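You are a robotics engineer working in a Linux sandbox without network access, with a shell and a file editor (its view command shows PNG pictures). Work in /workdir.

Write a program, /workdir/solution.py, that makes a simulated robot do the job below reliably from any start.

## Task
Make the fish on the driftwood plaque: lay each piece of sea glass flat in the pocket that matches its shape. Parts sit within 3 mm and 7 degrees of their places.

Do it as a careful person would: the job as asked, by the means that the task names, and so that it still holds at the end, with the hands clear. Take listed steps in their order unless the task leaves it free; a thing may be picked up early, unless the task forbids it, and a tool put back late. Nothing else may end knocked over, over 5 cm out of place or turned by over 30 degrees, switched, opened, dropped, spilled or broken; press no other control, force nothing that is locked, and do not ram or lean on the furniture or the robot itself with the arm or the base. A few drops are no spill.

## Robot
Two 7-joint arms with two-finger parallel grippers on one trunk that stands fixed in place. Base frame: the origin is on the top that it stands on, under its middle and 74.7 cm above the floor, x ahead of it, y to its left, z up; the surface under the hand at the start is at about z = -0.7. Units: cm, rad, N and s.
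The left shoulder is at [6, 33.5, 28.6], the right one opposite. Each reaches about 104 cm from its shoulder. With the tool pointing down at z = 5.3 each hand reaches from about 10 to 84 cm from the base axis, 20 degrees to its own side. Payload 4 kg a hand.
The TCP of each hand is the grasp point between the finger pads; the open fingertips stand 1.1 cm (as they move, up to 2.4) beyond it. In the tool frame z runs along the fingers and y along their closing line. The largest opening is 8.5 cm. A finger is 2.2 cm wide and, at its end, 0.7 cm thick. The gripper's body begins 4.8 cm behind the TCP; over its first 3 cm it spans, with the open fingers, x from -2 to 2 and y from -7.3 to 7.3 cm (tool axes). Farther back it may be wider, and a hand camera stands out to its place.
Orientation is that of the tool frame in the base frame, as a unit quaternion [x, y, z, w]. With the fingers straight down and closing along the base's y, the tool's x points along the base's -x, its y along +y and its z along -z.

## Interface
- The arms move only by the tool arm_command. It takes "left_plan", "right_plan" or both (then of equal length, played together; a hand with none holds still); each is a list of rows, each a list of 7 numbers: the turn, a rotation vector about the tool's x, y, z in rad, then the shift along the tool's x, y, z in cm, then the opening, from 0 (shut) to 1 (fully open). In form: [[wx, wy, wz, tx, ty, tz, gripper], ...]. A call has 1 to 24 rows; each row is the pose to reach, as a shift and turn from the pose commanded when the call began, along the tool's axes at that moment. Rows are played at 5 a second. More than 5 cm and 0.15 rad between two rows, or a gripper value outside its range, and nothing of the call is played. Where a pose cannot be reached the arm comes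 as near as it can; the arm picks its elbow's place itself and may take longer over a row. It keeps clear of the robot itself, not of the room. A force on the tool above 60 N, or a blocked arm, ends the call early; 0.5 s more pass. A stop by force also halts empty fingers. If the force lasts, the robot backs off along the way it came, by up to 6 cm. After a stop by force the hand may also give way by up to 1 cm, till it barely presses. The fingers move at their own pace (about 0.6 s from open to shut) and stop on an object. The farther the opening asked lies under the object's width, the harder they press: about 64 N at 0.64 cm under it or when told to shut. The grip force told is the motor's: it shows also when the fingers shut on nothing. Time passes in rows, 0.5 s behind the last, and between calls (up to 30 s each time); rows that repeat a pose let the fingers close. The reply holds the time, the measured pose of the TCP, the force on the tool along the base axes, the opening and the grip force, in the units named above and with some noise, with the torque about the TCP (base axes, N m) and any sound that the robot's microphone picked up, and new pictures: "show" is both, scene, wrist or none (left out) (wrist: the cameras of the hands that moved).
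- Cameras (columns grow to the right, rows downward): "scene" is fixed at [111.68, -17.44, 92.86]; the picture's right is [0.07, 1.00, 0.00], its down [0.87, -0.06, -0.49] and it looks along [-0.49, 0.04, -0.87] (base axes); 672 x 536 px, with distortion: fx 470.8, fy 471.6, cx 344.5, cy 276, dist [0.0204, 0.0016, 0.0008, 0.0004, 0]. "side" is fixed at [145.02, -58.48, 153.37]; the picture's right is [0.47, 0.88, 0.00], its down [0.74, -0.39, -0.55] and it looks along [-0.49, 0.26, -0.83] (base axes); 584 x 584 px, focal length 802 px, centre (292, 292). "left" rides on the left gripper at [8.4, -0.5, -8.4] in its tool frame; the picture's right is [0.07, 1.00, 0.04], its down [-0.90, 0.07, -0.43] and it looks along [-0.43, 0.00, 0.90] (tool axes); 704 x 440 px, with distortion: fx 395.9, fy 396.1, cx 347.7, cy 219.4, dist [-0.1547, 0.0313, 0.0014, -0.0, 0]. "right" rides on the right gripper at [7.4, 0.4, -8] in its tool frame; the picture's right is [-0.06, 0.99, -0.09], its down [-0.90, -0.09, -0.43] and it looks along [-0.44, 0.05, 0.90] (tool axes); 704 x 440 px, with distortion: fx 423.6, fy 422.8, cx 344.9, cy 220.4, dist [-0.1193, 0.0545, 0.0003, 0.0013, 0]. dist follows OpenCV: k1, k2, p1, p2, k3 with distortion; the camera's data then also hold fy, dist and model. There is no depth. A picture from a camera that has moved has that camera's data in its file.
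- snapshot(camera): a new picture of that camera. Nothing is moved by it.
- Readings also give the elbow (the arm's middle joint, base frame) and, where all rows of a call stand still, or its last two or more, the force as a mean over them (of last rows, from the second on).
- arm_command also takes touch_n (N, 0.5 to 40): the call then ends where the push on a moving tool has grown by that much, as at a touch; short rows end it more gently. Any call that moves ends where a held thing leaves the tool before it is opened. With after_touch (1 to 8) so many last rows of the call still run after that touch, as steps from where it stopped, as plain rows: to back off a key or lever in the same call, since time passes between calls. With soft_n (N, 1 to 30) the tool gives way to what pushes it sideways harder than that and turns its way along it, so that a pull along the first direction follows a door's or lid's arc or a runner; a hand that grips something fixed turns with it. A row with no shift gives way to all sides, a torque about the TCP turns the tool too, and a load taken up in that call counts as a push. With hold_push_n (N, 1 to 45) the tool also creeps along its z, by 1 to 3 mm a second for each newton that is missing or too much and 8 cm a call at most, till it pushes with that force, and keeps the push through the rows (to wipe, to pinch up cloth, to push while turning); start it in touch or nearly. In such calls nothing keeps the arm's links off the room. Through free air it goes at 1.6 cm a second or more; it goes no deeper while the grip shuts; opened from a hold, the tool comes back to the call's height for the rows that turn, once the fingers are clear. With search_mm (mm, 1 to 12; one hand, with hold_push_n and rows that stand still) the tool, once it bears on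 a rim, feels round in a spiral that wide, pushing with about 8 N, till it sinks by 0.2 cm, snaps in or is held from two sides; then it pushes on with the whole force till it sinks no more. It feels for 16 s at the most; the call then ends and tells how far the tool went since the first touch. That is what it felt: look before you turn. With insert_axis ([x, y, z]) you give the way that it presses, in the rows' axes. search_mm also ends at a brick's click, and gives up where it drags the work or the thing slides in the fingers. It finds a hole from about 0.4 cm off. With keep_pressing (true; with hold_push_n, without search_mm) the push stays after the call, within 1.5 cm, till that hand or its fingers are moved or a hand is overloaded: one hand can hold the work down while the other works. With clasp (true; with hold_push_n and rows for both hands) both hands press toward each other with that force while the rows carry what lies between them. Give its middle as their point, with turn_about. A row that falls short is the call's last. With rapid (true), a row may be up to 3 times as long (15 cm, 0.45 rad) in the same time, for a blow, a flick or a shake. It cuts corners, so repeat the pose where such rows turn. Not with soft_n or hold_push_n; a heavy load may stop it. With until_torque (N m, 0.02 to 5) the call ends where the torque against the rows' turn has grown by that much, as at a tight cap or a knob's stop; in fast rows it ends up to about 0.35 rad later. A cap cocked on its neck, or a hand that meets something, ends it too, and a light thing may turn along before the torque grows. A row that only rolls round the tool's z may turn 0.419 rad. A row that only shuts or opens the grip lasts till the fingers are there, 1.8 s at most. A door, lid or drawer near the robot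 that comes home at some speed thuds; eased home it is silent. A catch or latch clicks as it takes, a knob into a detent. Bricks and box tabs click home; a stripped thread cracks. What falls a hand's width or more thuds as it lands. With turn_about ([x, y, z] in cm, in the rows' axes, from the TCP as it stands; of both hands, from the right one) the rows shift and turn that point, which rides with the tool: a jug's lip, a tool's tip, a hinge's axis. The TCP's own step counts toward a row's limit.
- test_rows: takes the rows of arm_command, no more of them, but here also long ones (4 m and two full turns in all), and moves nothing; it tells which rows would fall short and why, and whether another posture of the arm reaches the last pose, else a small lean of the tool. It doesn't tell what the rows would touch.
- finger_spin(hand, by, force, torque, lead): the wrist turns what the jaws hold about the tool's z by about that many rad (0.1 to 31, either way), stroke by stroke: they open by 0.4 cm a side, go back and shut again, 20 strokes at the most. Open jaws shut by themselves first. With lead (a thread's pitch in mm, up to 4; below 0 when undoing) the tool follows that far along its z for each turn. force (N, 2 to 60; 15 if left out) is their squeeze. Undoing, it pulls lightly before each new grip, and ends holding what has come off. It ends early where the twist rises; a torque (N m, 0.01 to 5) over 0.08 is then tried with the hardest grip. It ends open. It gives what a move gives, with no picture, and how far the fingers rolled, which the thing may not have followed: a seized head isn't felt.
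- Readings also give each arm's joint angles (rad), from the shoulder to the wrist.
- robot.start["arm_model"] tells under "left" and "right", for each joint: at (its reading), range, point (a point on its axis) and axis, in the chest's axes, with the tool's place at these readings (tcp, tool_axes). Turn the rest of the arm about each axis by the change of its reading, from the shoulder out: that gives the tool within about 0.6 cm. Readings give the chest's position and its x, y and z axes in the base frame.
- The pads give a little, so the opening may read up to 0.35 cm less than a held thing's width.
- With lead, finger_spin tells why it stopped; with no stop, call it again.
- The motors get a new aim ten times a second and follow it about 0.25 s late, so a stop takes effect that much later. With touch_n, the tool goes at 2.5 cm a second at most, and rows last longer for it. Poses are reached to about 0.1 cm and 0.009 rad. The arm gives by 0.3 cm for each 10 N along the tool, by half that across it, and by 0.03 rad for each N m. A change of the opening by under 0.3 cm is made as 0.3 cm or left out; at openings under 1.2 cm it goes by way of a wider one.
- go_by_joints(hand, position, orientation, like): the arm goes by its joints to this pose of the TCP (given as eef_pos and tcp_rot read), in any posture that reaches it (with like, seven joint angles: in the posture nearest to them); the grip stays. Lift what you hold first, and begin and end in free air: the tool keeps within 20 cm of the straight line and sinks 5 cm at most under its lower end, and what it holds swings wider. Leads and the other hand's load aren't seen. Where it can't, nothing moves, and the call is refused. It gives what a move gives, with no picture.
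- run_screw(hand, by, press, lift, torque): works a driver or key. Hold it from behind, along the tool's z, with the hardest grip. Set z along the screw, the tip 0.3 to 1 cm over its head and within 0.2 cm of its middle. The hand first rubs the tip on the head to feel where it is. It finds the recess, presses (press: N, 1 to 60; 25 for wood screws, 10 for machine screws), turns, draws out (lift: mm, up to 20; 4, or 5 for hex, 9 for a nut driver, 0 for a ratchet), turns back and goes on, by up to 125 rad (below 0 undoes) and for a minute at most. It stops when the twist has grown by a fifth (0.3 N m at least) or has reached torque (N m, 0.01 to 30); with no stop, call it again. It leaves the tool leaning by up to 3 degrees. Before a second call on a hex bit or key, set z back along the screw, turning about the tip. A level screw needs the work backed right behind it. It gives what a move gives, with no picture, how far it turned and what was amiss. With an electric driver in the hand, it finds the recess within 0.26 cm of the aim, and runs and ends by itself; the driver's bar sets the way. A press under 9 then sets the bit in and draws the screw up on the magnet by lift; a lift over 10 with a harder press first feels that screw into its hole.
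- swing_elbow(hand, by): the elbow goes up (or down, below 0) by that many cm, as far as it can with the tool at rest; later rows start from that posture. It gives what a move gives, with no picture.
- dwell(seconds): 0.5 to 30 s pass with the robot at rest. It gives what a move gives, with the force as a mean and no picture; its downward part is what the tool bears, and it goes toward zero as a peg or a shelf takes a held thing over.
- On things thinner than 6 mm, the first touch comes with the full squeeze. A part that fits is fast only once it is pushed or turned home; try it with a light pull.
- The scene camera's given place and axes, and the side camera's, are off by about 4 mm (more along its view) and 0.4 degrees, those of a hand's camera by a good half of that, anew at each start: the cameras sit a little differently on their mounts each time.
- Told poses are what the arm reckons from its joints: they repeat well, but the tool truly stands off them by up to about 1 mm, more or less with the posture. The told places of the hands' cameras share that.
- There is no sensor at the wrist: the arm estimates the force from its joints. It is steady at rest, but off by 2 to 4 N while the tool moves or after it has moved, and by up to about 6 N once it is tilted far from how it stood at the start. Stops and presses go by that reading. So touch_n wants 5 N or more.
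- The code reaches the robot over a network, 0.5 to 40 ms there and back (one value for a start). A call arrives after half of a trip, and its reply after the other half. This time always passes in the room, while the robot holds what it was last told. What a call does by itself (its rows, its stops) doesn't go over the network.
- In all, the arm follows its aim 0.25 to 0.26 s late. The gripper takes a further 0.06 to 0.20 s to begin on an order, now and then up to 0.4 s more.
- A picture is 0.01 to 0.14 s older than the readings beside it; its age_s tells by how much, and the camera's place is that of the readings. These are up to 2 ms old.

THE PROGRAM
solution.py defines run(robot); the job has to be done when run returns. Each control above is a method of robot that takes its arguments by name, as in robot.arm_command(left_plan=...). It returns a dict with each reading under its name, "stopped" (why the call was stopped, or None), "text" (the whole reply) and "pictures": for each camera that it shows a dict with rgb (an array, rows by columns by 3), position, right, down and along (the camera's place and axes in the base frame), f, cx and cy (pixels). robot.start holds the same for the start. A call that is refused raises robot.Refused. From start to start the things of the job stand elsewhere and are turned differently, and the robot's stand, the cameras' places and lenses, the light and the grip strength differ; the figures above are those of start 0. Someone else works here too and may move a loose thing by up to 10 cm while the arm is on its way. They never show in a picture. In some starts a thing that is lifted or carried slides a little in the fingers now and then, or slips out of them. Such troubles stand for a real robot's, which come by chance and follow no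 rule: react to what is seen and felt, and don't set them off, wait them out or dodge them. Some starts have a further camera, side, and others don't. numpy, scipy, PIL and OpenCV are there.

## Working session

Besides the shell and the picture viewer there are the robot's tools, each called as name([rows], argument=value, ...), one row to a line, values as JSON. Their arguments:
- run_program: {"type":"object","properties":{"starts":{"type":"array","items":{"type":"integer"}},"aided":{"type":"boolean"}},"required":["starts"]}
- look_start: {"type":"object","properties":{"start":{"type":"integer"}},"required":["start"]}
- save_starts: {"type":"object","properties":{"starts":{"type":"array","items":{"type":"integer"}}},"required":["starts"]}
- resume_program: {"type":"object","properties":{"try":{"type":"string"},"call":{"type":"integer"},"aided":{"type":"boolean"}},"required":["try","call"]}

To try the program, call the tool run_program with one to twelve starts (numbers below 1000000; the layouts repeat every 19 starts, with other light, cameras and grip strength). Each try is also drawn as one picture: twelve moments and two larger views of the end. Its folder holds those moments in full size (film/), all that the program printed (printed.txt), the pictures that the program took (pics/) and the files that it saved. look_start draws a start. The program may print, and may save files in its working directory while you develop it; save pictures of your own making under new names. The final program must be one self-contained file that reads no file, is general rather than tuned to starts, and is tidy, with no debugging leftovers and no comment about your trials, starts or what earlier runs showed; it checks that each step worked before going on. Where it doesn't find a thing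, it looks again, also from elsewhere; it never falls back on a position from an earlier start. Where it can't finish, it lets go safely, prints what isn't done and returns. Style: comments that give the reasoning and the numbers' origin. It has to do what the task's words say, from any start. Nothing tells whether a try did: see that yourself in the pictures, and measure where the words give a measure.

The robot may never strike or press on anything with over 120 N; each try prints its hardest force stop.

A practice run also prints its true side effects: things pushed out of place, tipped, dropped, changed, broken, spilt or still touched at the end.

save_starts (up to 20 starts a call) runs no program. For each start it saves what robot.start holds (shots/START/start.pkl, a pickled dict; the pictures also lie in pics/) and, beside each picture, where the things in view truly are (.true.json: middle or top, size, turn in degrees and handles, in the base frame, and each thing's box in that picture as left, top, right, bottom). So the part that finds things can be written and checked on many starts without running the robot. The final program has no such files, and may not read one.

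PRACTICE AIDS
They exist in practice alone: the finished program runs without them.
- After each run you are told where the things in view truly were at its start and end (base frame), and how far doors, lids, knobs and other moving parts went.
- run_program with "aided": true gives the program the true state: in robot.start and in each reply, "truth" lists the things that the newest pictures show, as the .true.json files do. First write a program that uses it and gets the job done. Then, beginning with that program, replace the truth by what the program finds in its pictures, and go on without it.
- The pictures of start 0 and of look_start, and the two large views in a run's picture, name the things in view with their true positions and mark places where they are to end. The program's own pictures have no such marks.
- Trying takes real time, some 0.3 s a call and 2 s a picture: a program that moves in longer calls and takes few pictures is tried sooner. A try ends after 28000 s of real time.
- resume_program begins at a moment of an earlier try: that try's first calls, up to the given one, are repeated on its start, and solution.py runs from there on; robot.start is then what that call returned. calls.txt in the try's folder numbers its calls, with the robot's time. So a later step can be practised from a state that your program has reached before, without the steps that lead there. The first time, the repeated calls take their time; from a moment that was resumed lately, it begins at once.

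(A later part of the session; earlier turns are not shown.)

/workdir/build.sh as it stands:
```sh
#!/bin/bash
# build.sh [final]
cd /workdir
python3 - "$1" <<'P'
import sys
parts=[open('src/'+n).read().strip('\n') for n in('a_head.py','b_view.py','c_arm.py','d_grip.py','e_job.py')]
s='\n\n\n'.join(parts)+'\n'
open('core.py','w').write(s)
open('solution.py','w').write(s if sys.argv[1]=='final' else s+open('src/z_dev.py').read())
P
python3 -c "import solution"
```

```bash
cd /workdir && cat src/d_grip.py; sed -n 140,180p src/b_view.py
```

```text
# ---------------------------------------------------------------------------------------------
# Grips
# ---------------------------------------------------------------------------------------------

ENTRY = 1.1           # the gap exceeds a piece's width by this much on the way down to it
RELEASE = 0.4         # and by this much to let go of it between its neighbours
SQUEEZE = 0.45        # asked under the width, which presses with 20 to 40 N
DEPTHS = (0.45, 0.05, -0.3)       # of the fingers past a piece's middle: on a flat top, in a pocket, among others
RELAY_COST = 45       # costs are seconds; laying a piece down and taking it again lasts about so long


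class Pinch:
    """Where two pads hold a piece best when they close along a direction in its plane.

    Skew is how far the line between the two contacts is off their normals: the friction that the
    grip needs. It is taken at its worst for a hand that is up to 3 mm out of place.
    """

    def __init__(self, shape, closing):
        ends = np.roll(shape.outline, -1, 0)
        counts = (length(ends - shape.outline) / 0.1).astype(int) + 1
        points = np.vstack([np.linspace(*side, endpoint=False) for side in zip(shape.outline, ends, counts)])
        outward = np.repeat(normals(shape.outline), counts, 0)
        across = np.array([closing[1], -closing[0]])
        offsets = np.linspace(-1.8, 1.8, 37)
        skews, depths = [], []
        for offset in offsets:
            aside = np.abs(points @ across - offset)
            depth = np.where(aside < PAD, points @ closing, np.nan)
            first, second = depth > np.nanmax(depth) - 0.004, depth < np.nanmin(depth) + 0.004
            # A pad's face pushes along the closing line, its edge along the normal of the glass.
            push = np.where(aside[:, None] < PAD - 0.1, closing, outward)
            lines = unit(points[first, None] - points[second])
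            straight = np.minimum(np.abs((lines * push[first, None]).sum(2)), np.abs((lines * push[second]).sum(2)))
            skews.append(np.arccos(min(straight.max(), 1)))
            depths.append((np.nanmin(depth), np.nanmax(depth)))
        skews = maximum_filter1d(skews, 7) + 0.03 * np.abs(offsets)
        best = np.argmin(skews)
        self.yaw = np.arctan2(-closing[0], closing[1])
        self.middle = offsets[best] * across + np.mean(depths[best]) * closing
        self.width, self.skew = np.ptp(depths[best]), skews[best]
        self.on_a_side = np.abs(normals(shape.core) @ closing).max() > 1 - 1e-6     # which keeps it from turning
        self.cost = 60 * self.skew + 8 * (not self.on_a_side)


class Grip:
    """A pinch, and the way in which the hand stands to it.

    The hand comes from the piece's face, or so many quarter turns round the closing line. It leans
    by `pitch` from there, and its fingers reach `depth` cm past the middle of the glass.
    """

    def __init__(self, pinch, half_turns, quarters, pitch, depth):
        self.pinch, self.pitch = pinch, quarters * np.pi / 2 + pitch
        lean = turn(Y_AXIS, pitch)
        # The more the hand leans, the more it holds with the pads' lower corners.
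        holding = lean @ [-PAD * np.clip(pitch / 0.7, -1, 1), 0, fingertip(pinch.width)]
        reach = (finger_points(pinch.width, 0) @ lean[2]).max()
        # The tool's pose in the piece's frame.
        self.tool = (make_pose(down(pinch.yaw + half_turns * np.pi, quarters * np.pi / 2), at_height(pinch.middle, 0))
                     @ make_pose(lean, [-holding[0], 0, depth - reach]))
        self.cost = 12 * abs(pitch) + 30 * (DEPTHS[0] - depth) * (abs(pitch) + (depth < 0))
        self.rest = None        # the piece's pose when it is let go of over the level 0

    def fingers(self, extra=0.0, up_to=0.0):
        """Points on the fingers' ends, in the piece's frame, when they are open by `extra` more than its width."""
        return apply(self.tool, finger_points(self.pinch.width + extra, up_to).reshape(-1, 3))

    def find_rest(self, shape):
        """Lean the hand till the piece is face up, or as near to that as the table allows.

        A piece that was taken face down then stands on one end, and must be past its tipping point.
        """
        underside = shape.solid[shape.solid[:, 2] < 0]
        for limit in np.linspace(1.2, 0.6, 13):
            rot = down(0, np.clip(self.pitch, -limit, limit)) @ self.tool[:3, :3].T
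            rest = make_pose(rot, -(shape.solid @ rot[2]).min() * Z_AXIS)
            foot = rot @ underside[np.argmin(underside @ rot[2])]
            # A foot that is off to one side lets the piece roll first, which uses up some of its lean.
            tipping = 1.0 if rot[2, 2] > 0.9 else foot[0] * np.sign(rot[0, 2]) - 0.1 * abs(foot[1])
            if tipping < 0:
                break
            if ((apply(rest @ self.tool, HAND_BALLS[:, :3])[:, 2] > HAND_BALLS[:, 3] + 0.5).all()
                    and apply(rest, self.fingers())[:, 2].min() > 0.15):
                self.rest = rest
                self.cost += 5 * (rest[2, 3] - shape.height / 2) + 100 * max(0.25 - tipping, 0)
                return
        if self.tool[2, 2] > 0.7:       # it stays face down, but gets to where it can be turned over
            self.rest = shape.rests[-1]
            self.cost += 2 * RELAY_COST


class Grips:
    """The ways to hold one piece."""

    def __init__(self, shape):
        self.shape = shape
        pinches = [Pinch(shape, closing) for closing in np.vstack([normals(shape.core), compass(36)[:18]])]
        self.pinches = [pinch for pinch in pinches if pinch.skew < 0.45 and pinch.width + ENTRY < FULL_GAP]
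        # For the pocket: upright, one pad flat on a side, the fingertips 1.5 mm short of the wood.
        self.square = self.make([pinch for pinch in self.pinches if pinch.on_a_side and pinch.skew < 0.1],
                                [0], [0], DEPTHS[1])

    def make(self, pinches, quarters, pitches, depth):
        grips = [Grip(*way, depth) for way in itertools.product(pinches, (0, 1), quarters, pitches)]
        for grip in grips:
            grip.find_rest(self.shape)
        return [grip for grip in grips if grip.rest is not None]

    @cache
    def rough(self, quarters, depth):
        """For fetching a piece that lies in an awkward place, or so many quarter turns from face up."""
        return self.make(self.pinches, {-quarters, quarters}, np.linspace(-0.6, 1.05, 12), depth)
        ways, weights, edges, found, visible = map(np.concatenate, rest)
        for _ in range(4):
            poses = guess @ [step_pose(step + probe) for probe in 1e-4 * np.eye(7, 6, -1)]
            pixels = np.hstack([view.project(apply(poses, seen)) for view, seen in zip(views, points)])
            miss, *probes = ((pixels - edges) * ways).sum(2) - blur
            slopes = (probes - miss) / 1e-4
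            trust = found * weights ** 2 / (1 + (4 * miss / reach) ** 2)     # stray edges count little
            step -= np.linalg.solve(slopes * trust @ slopes.T + stiffness, slopes @ (trust * miss) + stiffness @ step)
            blur = np.clip(blur + trust @ miss / (trust.sum() + 2), 0, most_blur)
    agrees = found & (np.abs(miss) < max(tolerance * zoom, 1.0))
    weights = weights * np.vstack([np.ones(len(ways)), (compass(12) @ ways.T) ** 2])
    shares = weights @ agrees / np.maximum(weights @ visible, 1e-9)
    return Fit(guess @ step_pose(step), shares[0], shares.min(), visible.mean())


# ---------------------------------------------------------------------------------------------
# The plaque
# ---------------------------------------------------------------------------------------------

def match_plaque(view, middle, half, cell, yaws, scales, empty):
    """Slide the pattern of pale pockets in dark wood over a plan view. Returns score, pose, scale."""
    grid = plan_grid(middle, half + 23, cell)       # 23 cm holds the largest plaque's corners
    blur = 1.2 / cell                               # about the width of the wood between two pockets
    pixels = view.project(at_height(grid, middle[2]))
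    shown = view.shows(pixels).astype(np.float32)
    light = sample(view.light, pixels, 0) * shown
    around = cv2.GaussianBlur(light, (0, 0), blur) / (cv2.GaussianBlur(shown, (0, 0), blur) + 1e-6)
    plan = np.tanh((light - around) / 0.15) * shown
    size = round(23 / cell)
    shades = [0] + [255 if index in empty else 110 for index in range(len(RIMS))]     # glass dims a pocket
    best = (-np.inf, None, None)
    for yaw, scale in itertools.product(yaws, scales):
        pattern = np.full((2 * size + 1,) * 2, 255, np.uint8)
        for polygon, shade in zip([PLAQUE_OUTLINE] + RIMS, shades):
            corners = footprint(flat_pose([size, size, 0], yaw), inset(polygon * scale / cell, 0.5))
            cv2.fillConvexPoly(pattern, np.int32(corners * 16), shade, cv2.LINE_AA, 4)
        pattern = np.float32(pattern) - cv2.GaussianBlur(np.float32(pattern), (0, 0), blur)
        _, score, _, (x, y) = cv2.minMaxLoc(cv2.matchTemplate(plan, pattern / np.abs(pattern).sum(), cv2.TM_CCORR))
        if score > best[0]:
            best = (score, flat_pose(at_height(grid[y + size, x + size], middle[2]), yaw), scale)
    return best
```

```bash
cd /workdir && sed -n 1,290p src/e_job.py
```

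```text
# ---------------------------------------------------------------------------------------------
# The job
# ---------------------------------------------------------------------------------------------

# A hand camera looks 26 degrees off the tool's axis, so at this pitch it looks straight down.
CAMERA_DOWN = 0.45
# From the seat: up to carrying height and aside, so that the camera sees the pocket past the piece.
BESIDE_POCKET = flat_pose([-4.3, 0, -2.9])
SCALES = (0.94, 1, 1.06)      # sizes vary by some percent; the search refines the best of these
PLAQUE_SCORE = 0.2    # the plaque matches its pattern by about 0.35, other things by under 0.18
TRIES = 8             # for each piece


@dataclass
class Plan:
    cost: float
    hand: Hand
    piece: Piece
    grip: Grip
    direct: bool            # straight to the pocket, or to a free spot to be gripped anew

    @property
    def grasp(self):
        return self.piece.pose @ self.grip.tool


def cheapest(plans):
    return min(plans, key=lambda plan: plan.cost)


def from_above(tools):
    """Chains of poses: at carrying height over each of these, then down at it."""
    return np.stack([raised(tools, CARRY), tools], -3).reshape(-1, 2, 4, 4)


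def from_beside(seats):
    return np.stack([seats @ BESIDE_POCKET, seats], -3).reshape(-1, 2, 4, 4)


class Job:
    def __init__(self, robot):
        self.robot, self.room = robot, Room()
        readings = dict(robot.start)
        self.hands = [Hand(name, robot, readings, self.room) for name in ("left", "right")]
        for hand, other in zip(self.hands, self.hands[::-1]):
            hand.other = other
        for balls in [STAND_BALLS] + [hand.body() for hand in self.hands]:
            self.room.include(balls[:, :3], balls[:, 3])
        self.fixed_cameras = [name for name in robot.start["pictures"] if name not in ("left", "right")]
        self.plaque = self.scale = self.bare = None
        self.shapes, self.grips = [], []
        self.loose = {}         # piece that rests on the table: how many views have shown it there
        self.strays = []        # pieces that have come to lie on or against something
        self.placed = {}        # pocket's number: piece
        self.tries = [0] * len(RIMS)
        self.work = None        # the plan that is being carried out
        self.rises = [0.0]      # by how much the placed pieces felt higher than the cameras put them

    @property
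    def empty(self):
        return [index for index in range(len(RIMS)) if index not in self.placed]

    @property
    def border(self):
        return footprint(self.plaque, PLAQUE_OUTLINE * self.scale)

    def seated(self):
        """The placed pieces, where the plaque now puts them."""
        return [replace(piece, pose=self.plaque @ piece.shape.home) for piece in self.placed.values()]

    def forget(self, piece):
        self.loose.pop(piece, None)
        self.strays = [stray for stray in self.strays if stray is not piece]

    # Looking

    def fixed_views(self):
        views = [View(self.robot.snapshot(camera=name)["pictures"][name]) for name in self.fixed_cameras]
        for view in views:
            hide_robot(view, [hand.body() for hand in self.hands])
            self.room.include(view.pose[:3, 3], 0)
        return views

    def handiest(self, point):
        """The hand whose shoulder is nearest to 45 cm from a point, the middle of its upright reach."""
        return min(self.hands, key=lambda hand: abs(length(point[:2] - hand.chain.shoulder[:2]) - 45) + 8 * hand.parked)

    def look_at(self, hand, point, distance, yaw=None, pitch=0.3):
        """A picture that has a point near its middle, from about this attitude of the tool if the arm can take it.

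        At the yaw 0 the camera is on the shoulder's side; from there the wrist can turn on by 5 rad.
        """
        tools, costs = [], []
        heading = np.arctan2(*(point - hand.chain.shoulder)[1::-1])
        asides = at_height(np.vstack([[0, 0], 0.2 * distance * compass(6)]), 0)
        for turned, pitched, aside in itertools.product(np.linspace(-3, 3, 21), np.linspace(-0.8, 0.4, 7), asides):
            rot = down(heading + (yaw or 0) + turned, pitch + pitched)
            tools.append([make_pose(rot, point + aside - rot @ apply(hand.camera, distance * Z_AXIS))])
            costs.append(8 * aside.any() + (6 * abs(pitched) if yaw is None else 20 * turned ** 2 + 30 * abs(pitched)))
        hand.reach(np.array(tools), costs)
        return hand.look()

    def find_plaque(self):
        """Find the plaque roughly: by the fixed cameras, else with the arms drawn back and by the hands' too."""
        ahead = flat_pose([35, 0, self.room.ground + PLAQUE_HEIGHT])        # the middle of both hands' reach
        views = self.fixed_views() + [hand.look() for hand in self.hands if hand.parked]
        score, self.plaque, self.scale = max((search_plaque(view, ahead, 45, 180, SCALES, self.empty) for view in views),
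                                             key=lambda match: match[0])
        if score < PLAQUE_SCORE:
            raise Setback("the plaque is not in sight")
        self.room.include(at_height(self.border, 0), 10)

    def calibrate(self, turned):
        """Show the plaque to each hand's camera from three sides.

        Turning the hand tells a camera's sideways error, pitching it the error along the tool, and
        changing the distance tells the plaque's scale from its height. Returns the views.
        """
        views, sightings = [], []
        for hand in sorted(self.hands, key=lambda hand: length(hand.pose[:2, 3] - self.plaque[:2, 3])):
            for yaw, pitch, distance in ((0.2, CAMERA_DOWN, 34), (1.6, 0, 22), (2.9, 0.3, 24)):
                view = self.look_at(hand, self.plaque[:3, 3], distance, yaw + turned, pitch)
                _, guess, seeming = search_plaque(view, self.plaque, 12, 30, SCALES, self.empty)
                # A plaque of another scale looks the same from a distance in proportion.
                guess[:3, 3] += (guess[:3, 3] - view.pose[:3, 3]) * (self.scale / seeming - 1)
                fit = fit_plaque(view, guess, self.scale, self.empty, [1, 1, 1, 0.03, 0.03, 0.05], [0.6, 0.4, 0.2, 0.1])
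                views.append((hand, view))
                if fit.agreement > 0.6:
                    sightings.append((self.hands.index(hand), view.told, np.linalg.inv(view.pose) @ fit.pose))
                    floors = at_height([centroid(rim) for rim in RIMS[1:5]], -POCKET_DEPTH) * self.scale
                    hand.white = view.tint_at(apply(fit.pose, floors))
            hand.park()
            views.append((hand, hand.look()))
        if len(sightings) < 5:
            raise Setback("the hands' cameras don't show the plaque clearly")
        mounts, self.plaque, self.scale, misfits = solve_mounts(sightings, self.scale)
        if misfits.max() > 0.2:
            raise Setback("the views of the plaque disagree")
        for hand, mount in zip(self.hands, mounts):
            hand.mount = mount
        for hand, view in views:
            view.pose = view.told @ hand.mount
        self.room.ground = self.plaque[2, 3] - PLAQUE_HEIGHT * self.scale
        return [view for _, view in views]

    def survey(self, attempt):
        """Find the plaque, calibrate on it, and chart the table and the pieces. Each attempt looks from new sides."""
        if attempt:
            self.park()
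        self.find_plaque()
        views = self.calibrate(0.5 * attempt) + self.fixed_views()
        self.shapes = [Shape(index, self.scale) for index in range(len(RIMS))]
        self.grips = [Grips(shape) for shape in self.shapes]
        self.bare = self.room.bare_cells(views)
        for view in sorted(views, key=lambda view: view.zoom(self.plaque[:3, 3])):
            self.note_pieces(view)

    def note_pieces(self, view):
        """Bring the list of loose pieces up to date with a view, and return those that it shows."""
        shapes = [self.shapes[index] for index in self.empty]
        level = self.room.ground + GLASS_HEIGHT * self.scale / 2
        seen = [recognise(blob, shapes, self.room.ground) for blob in tinted_blobs(view, level)
                if shapes and 0 < outside(self.border, blob.place(level)) < 70 and view.overlooks(blob.place(level))]
        seen = [piece for piece in seen if piece.believable]

        def worth(piece):
            return piece.zoom * piece.agreement ** 4 * (piece.shape in shapes)

        for old in list(self.loose):
            in_view = view.overlooks(old.place) and view.shows(view.project(apply(old.pose, old.shape.solid * 1.4))).all()
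            if in_view and all(length(piece.place - old.place) > 2.5 for piece in seen):
                self.loose[old] -= 1
                if self.loose[old] < 0 or view.zoom(old.place) > CLOSE:
                    del self.loose[old]
        for piece in sorted(seen, key=worth):
            same = [old for old in self.loose if length(piece.place - old.place) < 2.5]
            best = piece if piece.zoom > CLOSE else max([piece] + same, key=worth)
            self.loose[best] = min(1 + sum([self.loose.pop(old) for old in same]), 3)
        self.room.chart(self.bare, self.border, [piece.outline for piece in self.sure()])
        return [piece for piece in seen if piece in self.loose]

    def sure(self):
        """The loose pieces that are really there: off the table's level a thing seems elsewhere in each view."""
        return [piece for piece, count in self.loose.items() if piece.agreement > 0.6 and (count > 1 or piece.zoom > CLOSE)]

    def wanted(self):
        """The pieces to choose the next one from: the best match for each empty pocket.

        Strays come first, as they may cover a pocket.
        """
        def best_matches(pieces):
            best = {piece.shape.index: piece for piece in sorted(pieces, key=lambda piece: piece.agreement)}
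            return [best[index] for index in self.empty if index in best and self.tries[index] < TRIES]

        on_table = [piece for piece in self.sure() if self.room.lookup(self.room.to_table, piece.place) < 8]
        return best_matches(self.strays) or best_matches(on_table)

    def search(self):
        """Look for missing pieces: from afar, closely at doubtful things, on the plaque, then all over the table."""
        self.park()
        for view in self.fixed_views() + [hand.look() for hand in self.hands]:
            self.note_pieces(view)
        doubtful = [piece.place for piece in sorted(self.loose, key=lambda piece: -piece.agreement)]
        on_plaque = apply(self.plaque, at_height(PLAQUE_OUTLINE * 0.6, 0))
        around = at_height(self.plaque[:2, 3] + np.vstack([25 * compass(6), 50 * compass(10)]), self.room.ground)
        for point in [*doubtful, *on_plaque, *around]:
            if self.wanted() or not self.empty:
                return
            with reporting():
                if outside(self.border, point) < 0:
                    self.inspect(self.handiest(point), point)
                elif self.room.lookup(self.room.to_table, point) < 5:
                    self.note_pieces(self.look_at(self.handiest(point), point, 28))

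    def see_plaque(self, view, focus=None):
        """Follow the plaque in a hand's picture. Returns its pose there, or None if it takes another picture."""
        def search(some_view):
            return search_plaque(some_view, self.plaque, 12, 40, [self.scale], self.empty)

        def fit_from(guess, reaches):
            fish = [apply(guess @ piece.shape.home, piece.shape.solid) for piece in self.placed.values()]
            return fit_plaque(view.without(fish, 0.15), guess, self.scale, self.empty,
                              [0.3, 0.3, 0.05, 0.002, 0.002, 0.02], reaches + [0.3, 0.15, 0.08], focus)

        def moved(pose):
            return length(footprint(pose, PLAQUE_OUTLINE * self.scale) - border).max() > 1.5

        # A true fit agrees by 0.6 or more on all sides, one that has slid along the border by under 0.45.
        border, fit = self.border, fit_from(self.plaque, [])
        if fit.weakest < 0.7:
            fit = max(fit, fit_from(search(view)[1], [0.6, 0.4]), key=lambda fit: fit.weakest)
        if fit.weakest > 0.45:
            self.plaque = flat_pose([*fit.pose[:2, 3], self.plaque[2, 3]], yaw_of(fit.pose))
            return None if moved(fit.pose) else fit.pose
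        score, pose, _ = max(map(search, self.fixed_views()), key=lambda match: match[0])
        if score > PLAQUE_SCORE / 2 and moved(pose):        # the arm may hide half of it
            self.plaque = pose
        return None

    def lies_home(self, hand, views, piece):
        """Whether pictures show a piece within the task's 3 mm and 7 degrees of its place."""
        home = replace(piece, pose=self.plaque @ piece.shape.home)
        seen = refit(home, views, LYING if len(views) == 1 else ANYHOW)
        off = step_between(home.pose, seen.pose)
        return (seen.agreement > 0.4 and any(hand.sees_glass(view, home.place, piece.hue) for view in views)
                and length(off[:3]) < 0.3 and length(off[3:]) < np.radians(7) and seen.top < home.top + POCKET_DEPTH / 2)

    def inspect(self, hand, point):
        """Look at a place from three sides, and make out the pieces around it however they lie."""
        views = [self.look_at(hand, point, 23, yaw, 0.0) for yaw in (0.8, 2.9, 5.0)]
        if outside(self.border, point) < 0 and all(self.see_plaque(view) is None for view in views):
            raise Setback("the plaque can't be made out")
        for piece in self.seated():
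            if length(piece.place - point) < 1.5 and not self.lies_home(hand, views, piece):
                del self.placed[piece.shape.index]
        flat = [piece for view in views for piece in self.note_pieces(view) if piece.agreement > 0.85]
        self.strays = [piece for piece in self.strays if length(piece.place - point) > 7]
        level = self.plaque[2, 3]
        blobs = [blob for view in views for blob in tinted_blobs(view, level)
                 if hand.sees_glass(view, blob.place(level), blob.hue)
                 and not any(blob.off(piece.place) < 1.2 and blob.hue @ piece.hue > 0.7 for piece in self.seated() + flat)]
        for place, group in triangulate(blobs, level + np.arange(-1.5, 2.6, 0.25)):
            if not self.empty or any(length(piece.place - place) < 1 for piece in self.seated()):
                continue
            piece = locate(place, group, views, [self.shapes[index] for index in self.empty])
            if self.lies_home(hand, views, piece):
                self.placed[piece.shape.index] = piece
            elif piece.agreement > 0.55 and piece.solid[:, 2].min() > self.room.ground - 0.3:
                for old in [*self.loose, *self.strays]:
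                    if length(old.place - piece.place) < 2:
                        self.forget(old)
                self.strays.append(piece)

    def look_after(self, hand, shape):
        """See what has become of the piece that was last between a hand's fingers."""
        point = at_height(hand.tips[:2], self.plaque[2, 3])
        if not any(piece.shape is shape and piece.agreement > 0.85 for piece in self.note_pieces(hand.look())):
            self.inspect(self.handiest(point), point)

    def check_half(self, side, attempt):
        """Look at one half of the fish from above, and more closely at any piece that seems out of place."""
        point = apply(self.plaque, side * 7 * X_AXIS)
        hand = self.handiest(point)
        view = self.look_at(hand, point, 26 + 4 * attempt, pitch=CAMERA_DOWN)
        if self.see_plaque(view) is None:
            raise Setback("the plaque is not where it was")
        for piece in self.seated():
            if piece.shape.home[0, 3] * side > 0 and not self.lies_home(hand, [view], piece):
                self.inspect(hand, piece.place)
```

```bash
cd /workdir && sed -n 290,560p src/e_job.py; cat src/z_dev.py
```

```text
    # Planning

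    def finger_room(self, piece, grips, extra, up_to):
        """The least room (cm) that the fingers' last `up_to` cm have at each grip, when open by `extra`."""
        points = apply(piece.pose, np.array([grip.fingers(extra, up_to) for grip in grips]))
        blocks = [(other.outline, other.top) for other in self.sure() + self.strays + self.seated()
                  if other is not piece and length(other.place - piece.place) < 12] + [(self.border, self.plaque[2, 3])]
        room = np.where(points[..., 2] > self.room.ground + 0.1, self.room.lookup(self.room.to_clutter, points).clip(0.3), -9)
        for polygon, top in blocks:
            room = np.where(points[..., 2] > top + 0.1, room, np.minimum(room, outside(polygon, points)))
        return room.min(1)

    def take_costs(self, hand, piece, grips):
        """Postures and costs for taking a piece with each of some grips."""
        tools = piece.pose @ [grip.tool for grip in grips]
        joints, cost = hand.postures(from_above(tools))
        cost += [grip.cost + grip.pinch.cost for grip in grips] + 100 * tools[:, 2, 1] ** 2
        cost += 100 * np.maximum(0.5 - self.finger_room(piece, grips, ENTRY, 1.6), 0)
        return joints, cost + 5 * (not hand.other.parked) + travel_time(hand.joints, joints)

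    def seat_costs(self, hand, piece):
        """Postures and costs for laying a piece in its pocket with each square grip."""
        grips, home = self.grips[piece.shape.index].square, replace(piece, pose=self.plaque @ piece.shape.home)
        joints, cost = hand.postures(from_beside(home.pose @ [grip.tool for grip in grips]))
        return joints, np.where(self.finger_room(home, grips, RELEASE, 0.8) > 0.25, cost, np.inf)

    def plan_direct(self, hand, piece):
        """The cheapest way to take a piece straight to its pocket."""
        grips = self.grips[piece.shape.index].square
        there, take_cost = self.take_costs(hand, piece, grips)
        home, seat_cost = self.seat_costs(hand, piece)
        cost = take_cost + seat_cost + travel_time(there, home)
        face_up = piece in self.loose and piece.pose[2, 2] > 0.9
        return Plan(cost.min() if face_up else np.inf, hand, piece, grips[cost.argmin()], True)

    def plan_relay(self, hand, piece):
        """The cheapest way to take a piece from where it lies, to be laid on a free spot."""
        grips = [grip for depth in (DEPTHS[:1] if piece in self.loose else DEPTHS)
                 for grip in self.grips[piece.shape.index].rough(round(1 - piece.pose[2, 2]), depth)]
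        cost = self.take_costs(hand, piece, grips)[1]
        return Plan(RELAY_COST + cost.min(), hand, piece, grips[cost.argmin()], False)

    def plan(self, pieces):
        plan = cheapest(self.plan_direct(hand, piece) for hand in self.hands for piece in pieces)
        if plan.cost > RELAY_COST:
            plan = cheapest([plan] + [self.plan_relay(hand, piece) for hand in self.hands for piece in pieces])
        if not np.isfinite(plan.cost):
            self.tries[plan.piece.shape.index] += 2
            self.forget(plan.piece)
            raise Setback(f"no hand can take the {plan.piece.shape.name} where it seems to lie")
        return plan

    def onward_costs(self, piece, poses):
        """What it would cost to go on with a piece from each of some poses: to seat it, or to turn it over."""
        grips, afterwards = self.grips[piece.shape.index].square, [self.seat_costs(hand, piece)[1] for hand in self.hands]
        if poses[0, 2, 2] < 0:
            grips = [grip for grip in self.grips[piece.shape.index].rough(2, DEPTHS[0]) if grip.rest[2, 2] > 0]
            afterwards = [np.array([grip.cost + grip.pinch.cost for grip in grips]) / 4] * 2
        tools = poses[:, None] @ [grip.tool for grip in grips]
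        return np.min([hand.postures(from_above(tools))[1].reshape(tools.shape[:2]) + cost
                       for hand, cost in zip(self.hands, afterwards)], (0, 2)).clip(0, RELAY_COST)

    def free_spot(self, hand, grip):
        """The tool's pose for laying the held piece on bare table, from where it is easy to go on with."""
        points = self.room.grid[::8, ::8].reshape(-1, 2)
        room = np.min([self.room.lookup(self.room.to_clutter, points), outside(self.border, points)]
                      + [length(points - piece.place[:2]) - 3.5 for piece in [*self.loose, *self.strays]], 0)
        # 7 cm of room hold half a piece and an open finger, with 2 cm to spare.
        cost = (20 * np.maximum(7 - room, 0) + 20 * self.room.lookup(self.room.to_table, points)
                + 0.3 * length(points - self.plaque[:2, 3]) + 0.15 * length(points - hand.pose[:2, 3]))
        chosen = np.repeat(np.argsort(cost)[:30], 12)
        spots = [flat_pose(at_height(points[at], self.room.ground), number * np.pi / 6)
                 for number, at in enumerate(chosen)] @ grip.rest
        goals = spots @ np.linalg.inv(hand.load.pose)
        joints, laying = hand.postures(from_above(goals))
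        if abs(grip.rest[2, 2]) > 0.9:      # else it is left to tip over, and lands as it will
            laying += 2 * self.onward_costs(hand.load, spots)
        return goals[np.argmin(cost[chosen] + laying + travel_time(hand.joints, joints))]

    # Handling

    def approach(self):
        """Hover over the piece and look again, till the grip planned from the last picture is right below."""
        for _ in range(4):
            hand, expected = self.work.hand, self.work.piece
            hand.reach(from_above(self.work.grasp))
            if expected in self.strays:         # just seen from three sides, which one picture can't better
                return
            seen = self.note_pieces(hand.look())
            seen = [piece for piece in seen if piece.shape is expected.shape or length(piece.place - expected.place) < 3]
            if not seen:
                self.work.grip.cost += 5        # so that a second look is from another side
                self.forget(expected)
                raise Setback(f"the {expected.shape.name} is not where it was seen")
            self.work = self.plan([min(seen, key=lambda piece: length(piece.place - expected.place))])
            off = step_between(hand.pose, raised(self.work.grasp, CARRY))
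            if self.work.hand is hand and length(off[:3]) < 2.5 and length(off[3:]) < 0.3:
                return
        raise Setback(f"the {expected.shape.name} looks different in each picture")

    def take(self, plan):
        hand, piece, pinch = plan.hand, plan.piece, plan.grip.pinch
        pinch.cost += 6         # should the piece have to be taken again, another pinch comes first
        hand.gap = pinch.width + ENTRY
        hand.move(backed(plan.grasp, CARRY - 1), backed(plan.grasp, 2.0))
        hand.feel_to(plan.grasp, 0.3)
        if hand.pose[2, 3] > plan.grasp[2, 3] + 0.2:
            raise Setback(f"the fingers met something on the way down to the {piece.shape.name}")
        hand.set_gap(pinch.width - SQUEEZE)
        self.forget(piece)
        if not hand.squeezes or abs(hand.read("finger_gap") - pinch.width) > 0.4:
            raise Setback(f"the fingers didn't close on the {piece.shape.name} as planned")
        hand.load = replace(piece, pose=np.linalg.inv(hand.pose) @ piece.pose)
        hand.load.pose[1, 3] = np.linalg.inv(plan.grip.tool)[1, 3]      # the pads centre what they hold
        self.bare |= outside(piece.outline, self.room.grid) < 2
        hand.move(raised(hand.aim, CARRY))

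    def measure_load(self, hand, view):
        """Fit the held piece to a picture. One picture can't tell a slide down from one along the pads,
        so a piece that is over 2 mm from where it was has to be gripped anew."""
        load = hand.load
        pads = make_pose(down(0), [0, 0, load.place[2]])
        solid = apply(np.linalg.inv(pads), load.solid)
        view.hidden[:] = 0      # the camera sits between the fingers' planes, so they never hide the piece
        fit = fit_glass([view], solid, load.hue, hand.pose @ pads, [0.3, 0.015, 0.01, 0.002, 0.004, 0.04], [0.4, 0.2, 0.1])
        shift = step_between(hand.pose @ pads, fit.pose)
        slide = np.hypot(length(shift[:3]), 2 * shift[5])       # of a corner 2 cm from the middle
        if fit.agreement < 0.5 or slide > 0.2:
            raise Setback(f"the {load.shape.name} has shifted in the fingers")
        # Two measurements of one place differ by about 0.6 mm and are averaged; more is a true slide.
        load.pose = pads @ step_pose(shift * np.interp(slide, [0.07, 0.2], [0.5, 0.9])) @ np.linalg.inv(pads) @ load.pose

    def set_down(self, plan):
        """Lay the held piece on a free spot of the table, and look at it there."""
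        goal = self.free_spot(plan.hand, plan.grip)
        plan.hand.reach(from_above(goal))
        plan.hand.feel_to(raised(goal, -0.4), 0.25)
        plan.hand.let_go()
        self.look_after(plan.hand, plan.piece.shape)

    def find_pocket(self, hand):
        """Hold the piece beside its pocket, and measure both in one picture. Returns the piece's home."""
        shape = hand.load.shape
        for _ in range(3):
            hand.reach(from_beside(self.plaque @ shape.home @ np.linalg.inv(hand.load.pose)))
            view = hand.look()
            plaque = self.see_plaque(view.without([apply(hand.pose, hand.load.solid)], 0.3), shape.index)
            if plaque is not None:
                self.measure_load(hand, view)
                return plaque @ shape.home
        raise Setback(f"the pocket of the {shape.name} can't be made out")

    def sink(self, hand, seat, tries):
        """Lower the tool till it is felt to stop. Returns whether the piece got down past the rim.

        On the rim it stops 4.5 mm short of its seat. Aslant in the fingers, it may meet the floor 2.5 mm short.
        """
        over_rim = POCKET_DEPTH * self.scale + 0.25
        # Where the pocket may truly be; each landing on the rim rules out the places around it.
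        shifts = at_height(plan_grid([0, 0], 0.4, 0.04).reshape(-1, 2), 0)
        belief = np.exp(-(length(shifts) / 0.15) ** 2)
        way_in = raised(seat, 2.4)
        for _ in range(tries):
            aim = flat_pose(shifts[belief.argmax()]) @ seat
            hand.move(way_in, raised(aim, over_rim))
            hand.feel_to(raised(aim, -0.3), 0.15)
            reached = hand.pose[:3, 3] - seat[:3, 3]
            if reached[2] < 0.27:
                return True
            belief *= 1 - np.exp(-(length(shifts[:, :2] - reached[:2]) / PLAY) ** 4)
            way_in = raised(hand.aim, max(over_rim - reached[2], 0.2))
        hand.move(raised(hand.aim, 2.0))
        return False

    def press(self, hand, top):
        """Press on a piece with both fingertips. Returns how far it stands over the point `top`."""
        hand.gap = 1.25         # half the narrowest piece's width
        tool = make_pose(hand.aim[:3, :3], top + fingertip(hand.gap) * Z_AXIS)
        hand.move(raised(tool, 2.5), raised(tool, 0.9))
        hand.feel_to(raised(tool, -0.3), 0.15)
        rise = hand.pose[2, 3] - tool[2, 3]
        hand.move(raised(hand.aim, CARRY))
        return rise

    def lay_in(self, hand):
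        """Lay the held piece in its pocket, measuring again if it misses; then feel and see that it is home."""
        piece = hand.load
        self.measure_load(hand, hand.look())
        for tries in (2, 6):
            home = self.find_pocket(hand)
            if self.sink(hand, home @ np.linalg.inv(piece.pose), tries):
                break
        else:
            raise Setback(f"the {piece.shape.name} doesn't sink into its pocket")
        hand.let_go()
        rise = self.press(hand, apply(home, piece.shape.height / 2 * Z_AXIS))
        # With one end on the rim, the part under the fingertips would stand 3.5 mm too high.
        if rise > np.median(self.rises) + 0.2 or not self.lies_home(hand, [hand.look()], piece):
            raise Setback(f"the {piece.shape.name} doesn't seem to lie in its pocket")
        self.placed[piece.shape.index] = piece
        self.rises.append(rise)

    def recover(self, attempt):
        """After a setback, get the working hand free and clear, and see how things lie under it."""
        hand = self.work.hand
        if hand.load and hand.squeezes:
            height = apply(hand.pose, hand.load.solid)[:, 2].min() - self.room.ground
            if attempt < 2:
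                hand.move(raised(hand.aim, max(CARRY - height, 0)))
                self.set_down(self.work)
                return
            hand.feel_to(raised(hand.aim, -height), 0.25)       # no free spot is in reach, so onto what is below
        if hand.load or hand.tips[2] < self.plaque[2, 3] + 2 * CARRY:
            hand.let_go()
            self.look_after(hand, self.work.piece.shape)

    def move_a_piece(self):
        self.room.include([piece.place for piece in self.wanted()], 8)
        self.work = self.plan(self.wanted())
        self.tries[self.work.piece.shape.index] += 1
        try:
            self.approach()
            self.take(self.work)
            if self.work.direct:
                self.lay_in(self.work.hand)
            else:
                self.set_down(self.work)
        except Setback as setback:
            print(setback)
            persist(self.recover)

    def fill_pockets(self, _):
        """Move pieces till none is left that can be found and handled, then check the whole fish."""
        while any(self.tries[index] < TRIES for index in self.empty):
            if not self.wanted():
                self.search()
            if not self.wanted():
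                break
            with reporting():
                self.move_a_piece()
        done = len(self.placed)
        for side in (-1, 1):
            persist(partial(self.check_half, side))
        if len(self.placed) < done:
            raise Setback("a piece has left its pocket")

    def park(self):
        for hand in sorted(self.hands, key=lambda hand: hand.parked):
            with reporting():
                hand.park()


def run(robot):
    job = Job(robot)
    with reporting():
        persist(job.survey)
        persist(job.fill_pockets)
    job.park()
    if job.empty:
        print("Not done; not in its pocket:", ", ".join(NAMES[index] for index in job.empty))
    else:
        print("The fish is complete.")


# ======================= development logging (not part of the final program) =======================
import pickle as _pk, time as _tm, sys as _sys, traceback as _tb
np.set_printoptions(precision=3, suppress=True, linewidth=200)
_L = dict(log=None, job=None, n=0, t=0)
def _p(*a):
    print('%6.1f' % _L['t'], *a, file=_L['log'], flush=True)
def _ps(p): return '(%.2f %.2f %.2f %.1f)' % (*p[:3, 3], np.degrees(yaw_of(p)))
def _who(): return '<'.join(f.name for f in _tb.extract_stack()[::-1] if f.name[0] not in '_<' and f.name not in ('call', 'play', 'run', 'work', 'wrapped'))[:50]
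class _Robot:
    def __init__(s, r): s._r = r; s.start = r.start; s.Refused = r.Refused
    def __getattr__(s, name):
        def _f(**kw):
            try: r = getattr(s._r, name)(**kw)
            except s.Refused as e: _p('REFUSED', name, e); raise
            _L['t'] = r.get('t', _L['t'])
            h = kw.get('hand') or ('left' if 'left_plan' in kw else 'right' if 'right_plan' in kw else None)
            if h:
                extra = 'dq %.2f' % np.abs(np.array(kw['like']) - r[h + '_joint angles']).max() if 'like' in kw else 'q3 %.2f' % r[h + '_joint angles'][2]
                _p('  .', name[:3], h[0], _who(), r[h + '_eef_pos'], 'F', r[h + '_contact_force'], 'gap', r[h + '_finger_gap'], r[h + '_grip_force'], extra, (r['stopped'] or '')[:70], {k: v for k, v in r.items() if 'sound' in k or 'heard' in k} or '')
            _L['last'] = r
            return r
        return _f
def _wrap(owner, name, after):
    f = getattr(owner, name) if owner else globals()[name]
    def wrapped(*a, **k):
        t = _tm.time(); r = f(*a, **k); after(r, _tm.time() - t, *a, **k); return r
    if owner: setattr(owner, name, wrapped)
    else: globals()[name] = wrapped
def _init(r, dt, v, pic, *a): v._pic = pic; v._n = -1
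def _save(v, hand=None):
    j = _L['job']; _L['n'] += 1; v._n = _L['n']
    pic = dict(v._pic); pic['rgb'] = cv2.imencode('.png', np.asarray(pic['rgb']))[1]
    pc = lambda p: (p.shape.index, p.pose, p.hue, p.agreement, p.zoom)
    _pk.dump(dict(pic=pic, pose=v.pose, hidden=cv2.imencode('.png', v.hidden)[1], who=_who(), hand=hand and hand.name, tool=hand and hand.pose, gap=hand and hand.read('finger_gap'),
                  load=hand and hand.load and pc(hand.load), plaque=j.plaque, scale=j.scale, ground=j.room.ground, placed=[pc(p) for p in j.placed.values()], loose=[pc(p) for p in j.loose],
                  truth=_L['last'].get('truth')), open('v%03d.pkl' % v._n, 'wb'))
    _p('VIEW', v._n, _who())
_wrap(View, '__init__', _init)
_wrap(Hand, 'look', lambda v, dt, h, *a, **k: _save(v, h))
_wrap(Job, 'fixed_views', lambda vs, dt, j: [_save(v) for v in vs])
_wrap(None, 'search_plaque', lambda r, dt, *a: _p('search_plaque %.2f' % r[0], _ps(r[1]), '%.3f t%.1f' % (r[2], dt)))
_wrap(None, 'fit_plaque', lambda r, dt, v, g, *a: _p('fit_plaque v%d agree %.2f vis %.2f' % (v._n, r.agreement, r.visible), step_between(g, r.pose)))
_wrap(None, 'solve_mounts', lambda r, dt, *a: _p('mounts', *[step_between(np.eye(4), m) for m in r[0]], _ps(r[1]), 'scale %.4f' % r[2], r[3]))
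def _fg(r, dt, v, sh, hue, g, *a):
    w = _who()
    if 'explain' not in w: _p('fit_glass', w, 'v%d agree %.2f vis %.2f' % (v[0]._n, r.agreement, r.visible), step_between(g, r.pose))
_wrap(None, 'fit_glass', _fg)
_wrap(Job, 'note_pieces', lambda r, dt, j, v, *a: _p('seen v%d t%.1f' % (v._n, dt), *['#%d%s:%.2f%s' % (p.shape.index, _ps(p.pose), p.agreement, '' if p.pose[2, 2] > .9 else ' UP%.1f' % p.pose[2, 2]) for p in r]))
def _pl(r, dt, j, ps):
    if len(ps) > 1: _p('loose', *['#%d(%.0f,%.0f):%.2f*%d' % (p.shape.index, *p.pose[:2, 3], p.agreement, n) for p, n in j.loose.items()])
    _p('PLAN #%d %s cost %.1f w %.2f gripcost %.1f lean %.2f t%.1f' % (r.piece.shape.index, r.hand.name, r.cost, r.grip.pinch.width, r.grip.cost, r.grip.pitch, dt), 'grasp', _ps(r.grasp), '' if r.direct else 'RELAY')
_wrap(Job, 'plan', _pl)
_wrap(None, 'locate', lambda p, dt, *a: _p('locate #%d' % p.shape.index, _ps(p.pose), 'tilt %.0f agree %.2f t%.1f' % (np.degrees(np.arccos(p.pose[2, 2])), p.agreement, dt)))
_wrap(Job, 'inspect', lambda r, dt, j, h, p: _p('INSPECTED', _who(), p, 'strays', [s.shape.index for s in j.strays], 'empty', j.empty))
_wrap(Hand, 'route', lambda r, dt, *a: (len(r) > 2 or dt > 1) and _p('route', len(r), 't%.1f' % dt))
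_wrap(Hand, 'feel_to', lambda r, dt, h, g, *a: _p('FEEL', _who(), bool(h.readings['stopped']), 'rest', step_between(h.pose, g)[:3]))
def _sv(r, dt, j, *a):
    R = j.room; im = np.dstack([j.bare * 120 + (R.to_table == 0) * 100, (R.to_clutter > 0) * 200, (R.to_tall < 0) * 255]).astype(np.uint8)
    cv2.polylines(im, [np.int32(R.cells(R.hull))], True, (255, 255, 255))
    for p, n in j.loose.items(): cv2.putText(im, str(p.shape.index), tuple(np.int32(R.cells(p.pose[:2, 3])) + [-3, 3]), 0, .35, (0, 0, 0) if p in j.sure() else (255, 0, 255))
    cv2.imwrite('chart.png', im)
_wrap(Job, 'survey', _sv)
_wrap(Job, '__init__', lambda r, dt, j, *a: _L.update(job=j))
_run = run
_print = print
def print(*a, **k):
    if 'file' not in k: _p('PRINT', *a)
    _print(*a, **k)
def run(robot):
    _L['log'] = open('dev.log', 'w'); t = _tm.time()
    try: _run(_Robot(robot))
    except Exception: _p(_tb.format_exc()); raise
    finally: _print('sim %.0f s, real %.0f s, cpu %.0f s' % (_L['t'], _tm.time() - t, _tm.process_time()))
```

```bash
cd /workdir && ls runs/015_start25; cat runs/015_start25/printed.txt | tail -20; grep -n -i -B8 -A3 "refus" runs/015_start25/dev.log | cut -c1-260 | head -60; cat inj3.py; cat inj2.py
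```

```text
calls.txt
chart.png
dev.log
film
film.png
pics
printed.txt
solution.py
v001.pkl
v002.pkl
v003.pkl
v004.pkl
v005.pkl
v006.pkl
v007.pkl
v008.pkl
v009.pkl
v010.pkl
v011.pkl
v012.pkl
v013.pkl
v014.pkl
v015.pkl
v016.pkl
the left arm refused: it found no way there; nothing moved
Not done; not in its pocket: head, front slice, middle slice, rear slice, tail root, upper tail fin, lower tail fin, back fin, belly fin, bubble
sim 205 s, real 164 s, cpu 64 s
55-  48.4 seen v4 t0.4 #1(33.59 -28.21 0.14 -121.7):0.98 #9(37.47 -13.69 0.14 -72.8):1.00 #4(16.37 8.68 0.14 131.9):1.00
56-  48.4 seen v8 t0.2
57-  48.4 PRINT VISIT -10 -1
58-  48.4 PLAN #0 left cost 125.9 w 4.10 gripcost 21.6 lean 0.90 t2.0 grasp (-11.56 -3.46 2.40 50.0) RELAY
59-  48.4 route 3 t12.8
60-  68.3   . go_ l travel<reach<persist [16.06, -3.73, 100.53] F [-1.8, -1.9, 1.5] gap 8.52 0.0 dq 0.85  
61-  71.4   . go_ l travel<reach<persist [-9.42, -4.06, 104.36] F [-3.0, -1.3, -0.7] gap 8.52 0.2 dq 0.59  
62-  75.4   . go_ l travel<reach<persist [-29.61, 11.94, 107.92] F [-2.2, 0.2, -2.6] gap 8.52 0.1 dq 0.68  
63:  75.4 REFUSED go_by_joints it found no way there; nothing moved
64:  75.4 PRINT the left arm refused: it found no way there; nothing moved
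65-  75.4 PRINT VISIT -6 -11
66-  75.4 PLAN #1 right cost 77.2 w 5.44 gripcost 5.4 lean -0.45 t0.8 grasp (-6.41 -11.03 2.04 -142.7) RELAY
67-  79.3   . go_ l travel<park<reach<persist [-14.39, -8.78, 119.13] F [-2.9, 0.1, -2.6] gap 8.52 0.1 dq 0.04  

# ---- dev only: visit tight places with empty fingers
def _fill(self, _):
    spots = [[(-10, -1), (-6, -11), (-3, 25), (-4, -24), (0, 47)], [(-11, 3), (-3, -19), (-4, -34), (-2, 37), (-8, 22)], [(-7, 9), (-4, -28), (1, -45), (-6, 30), (0, 10)]][int(self.plaque[1, 3] > 0) + int(self.plaque[1, 3] > 7)]
    for k, (x, y) in enumerate(spots):
        p = Piece(self.shapes[k], flat_pose([x, y, self.room.ground + .7], k), np.array([1, 0]), 1, 20)
        self.room.include([p.place], 8); _p('PRINT VISIT', x, y)
        with reporting():
            pl = self.plan([p]); h = pl.hand
            h.reach(from_above(pl.grasp)); h.look()
            h.load = replace(p, pose=np.linalg.inv(pl.grip.tool))
            try: way = h.route(h.postures(from_above(self.free_spot(h, pl.grip)))[0][0])
            finally: h.load = None
            route = h.route; h.route = lambda goal: way
            try: h.travel(way[-1])
            finally: del h.route
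Job.fill_pockets = _fill

# ---- dev only: no side camera; the plaque is believed to be elsewhere
_ji = Job.__init__
def _init2(self, robot): _ji(self, robot); self.fixed_cameras = ['scene']
Job.__init__ = _init2
_fp = Job.find_pocket; _cf = Job.check_fish; _rng = None; _cnt = [0]
def _shift(self):
    global _rng
    if _rng is None: _rng = np.random.default_rng(int(abs(self.plaque[0, 3]) * 1000))
    a = _rng.uniform(0, 7); d = _rng.uniform(4, 10); y = _rng.uniform(-.4, .4)
    self.plaque = self.plaque @ flat_pose([d * np.cos(a), d * np.sin(a), 0], y); _p('PRINT SHIFT %.1f %.2f' % (d, y))
def _find_pocket(self, hand):
    if len(self.placed) >= (1, 5, 9, 99, 99)[_cnt[0]]:
        _cnt[0] += 1; _shift(self)
    return _fp(self, hand)
def _check_fish(self):
    if _cnt[0] < 4: _cnt[0] = 4; _shift(self)
    return _cf(self)
Job.find_pocket = _find_pocket; Job.check_fish = _check_fish
```

```bash
cd /workdir && cat ed.py && cat tr4.py && sed -n 128,142p src/b_view.py && ./build.sh final && (python3 -m pyflakes solution.py 2>&1 | head); awk 'length > 120 {print FILENAME": "FNR": "length}' src/[a-e]_*.py; wc solution.py
```

```text
def sub(f,old,new):
    p='/workdir/src/'+f;s=open(p).read();assert s.count(old)==1,(f,s.count(old),old[:60]);open(p,'w').write(s.replace(old,new))
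def between(f,a,b,new):
    p='/workdir/src/'+f;s=open(p).read();assert s.count(a)==1,(f,s.count(a),a);i=s.index(a);j=s.index(b,i+1) if b else len(s);open(p,'w').write(s[:i]+new+s[j:])
# Monte Carlo of routes from tight places
from tp import *
import os
j=Job(Fake(0));j.scale=1.;j.plaque=flat_pose([34,0,1.3],-np.pi/2);j.shapes=[Shape(i,1.) for i in range(10)];j.grips=[Grips(s) for s in j.shapes]
j.fixed_views();j.room.include(at_height(j.border,0),10);j.room.include([[20,50,0],[20,-50,0],[-5,20,0],[-5,-20,0]],8)
def reset():
    for h in j.hands:h.parked=False;h.readings[h.name+'_joint angles']=h.rest();h.parked=True;h.load=None
reset()
if not os.path.exists('/tmp/routes.pkl'):
    rng=np.random.default_rng(1);C=[]
    while len(C)<70:
        x,y=rng.uniform(-12,18),rng.uniform(-50,50)
        if min(np.hypot(x,y)-1,np.hypot(x-6,abs(y)-33))<8.5:continue
        reset();i=rng.integers(10);p=Piece(j.shapes[i],flat_pose([x,y,0],rng.uniform(0,7)),np.array([1,0]),1,20);j.loose={p:3}
        try:pl=j.plan([p])
        except Setback:print('no plan',x,y);continue
        h=pl.hand;q=h.postures(from_above(pl.grasp))[0][0];j.loose={};h.readings[h.name+'_joint angles']=q;h.readings[h.name+'_eef_pos']=pl.grasp[:3,3]
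        h.load=replace(p,pose=np.linalg.inv(pl.grip.tool))
        g=h.postures(from_beside(j.plaque@p.shape.home@pl.grip.tool) if pl.direct else from_above(j.free_spot(h,pl.grip)))[0][0]
        C.append((j.hands.index(h),h.load,q,g,x,y))
    pickle.dump(C,open('/tmp/routes.pkl','wb'))
T=0;bad=0
for k,load,q,g,x,y in pickle.load(open('/tmp/routes.pkl','rb')):
    reset();h=j.hands[k];r=h.joints;out=[]
    for a,b,l in((r,q,None),(q,g,load),(q,r,None)):
        h.readings[h.name+'_joint angles']=a;h.load=l;t=time.time()
        try:w=h.route(b);o='n%d z%.0f'%(len(w),h.chain.forward(w)[0][:,2,3].max() if l else 0)
        except Setback:o='FAIL';bad+=1
        out.append((o,round(time.time()-t,1)));T+=time.time()-t
    if any(o=='FAIL' or t>1.5 for o,t in out) or int(out[1][0].split('z')[1])>16:print(k,round(x),round(y),out,flush=True)
print(bad,T)
    """Shift and turn a body till its outline lies on the pictures' edges.

    `doubt` says how far off each of the six numbers of the guess may be, in the body's axes.
    outline(view, pose, reach) gives points of the body, their normals in the picture, their weights
    (1 / pixels) and what find_edges found for them. The search narrows through `reaches` (cm).
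    Blur draws all edges of a dark thing inward alike; up to `most_blur` pixels are allowed for.
    """
    zoom = views[0].zoom(guess[:3, 3])
    step, blur = np.zeros(6), most_blur / 2
    stiffness = np.diag(1 / np.square(doubt))
    for reach in np.maximum(np.multiply(reaches, zoom), 2.0):
        points, *rest = zip(*[outline(view, guess @ step_pose(step), reach + blur) for view in views])
        ways, weights, edges, found, visible = map(np.concatenate, rest)
        for _ in range(4):
            poses = guess @ [step_pose(step + probe) for probe in 1e-4 * np.eye(7, 6, -1)]
python3.13: No module named pyflakes
src/b_view.py: 354: 124
src/c_arm.py: 408: 123
src/e_job.py: 107: 121
src/e_job.py: 170: 122
src/e_job.py: 184: 124
src/e_job.py: 246: 121
src/e_job.py: 261: 123
src/e_job.py: 298: 126
src/e_job.py: 345: 122
src/e_job.py: 380: 121
src/e_job.py: 415: 123
src/e_job.py: 421: 121
 1752 10933 90915 solution.py
```

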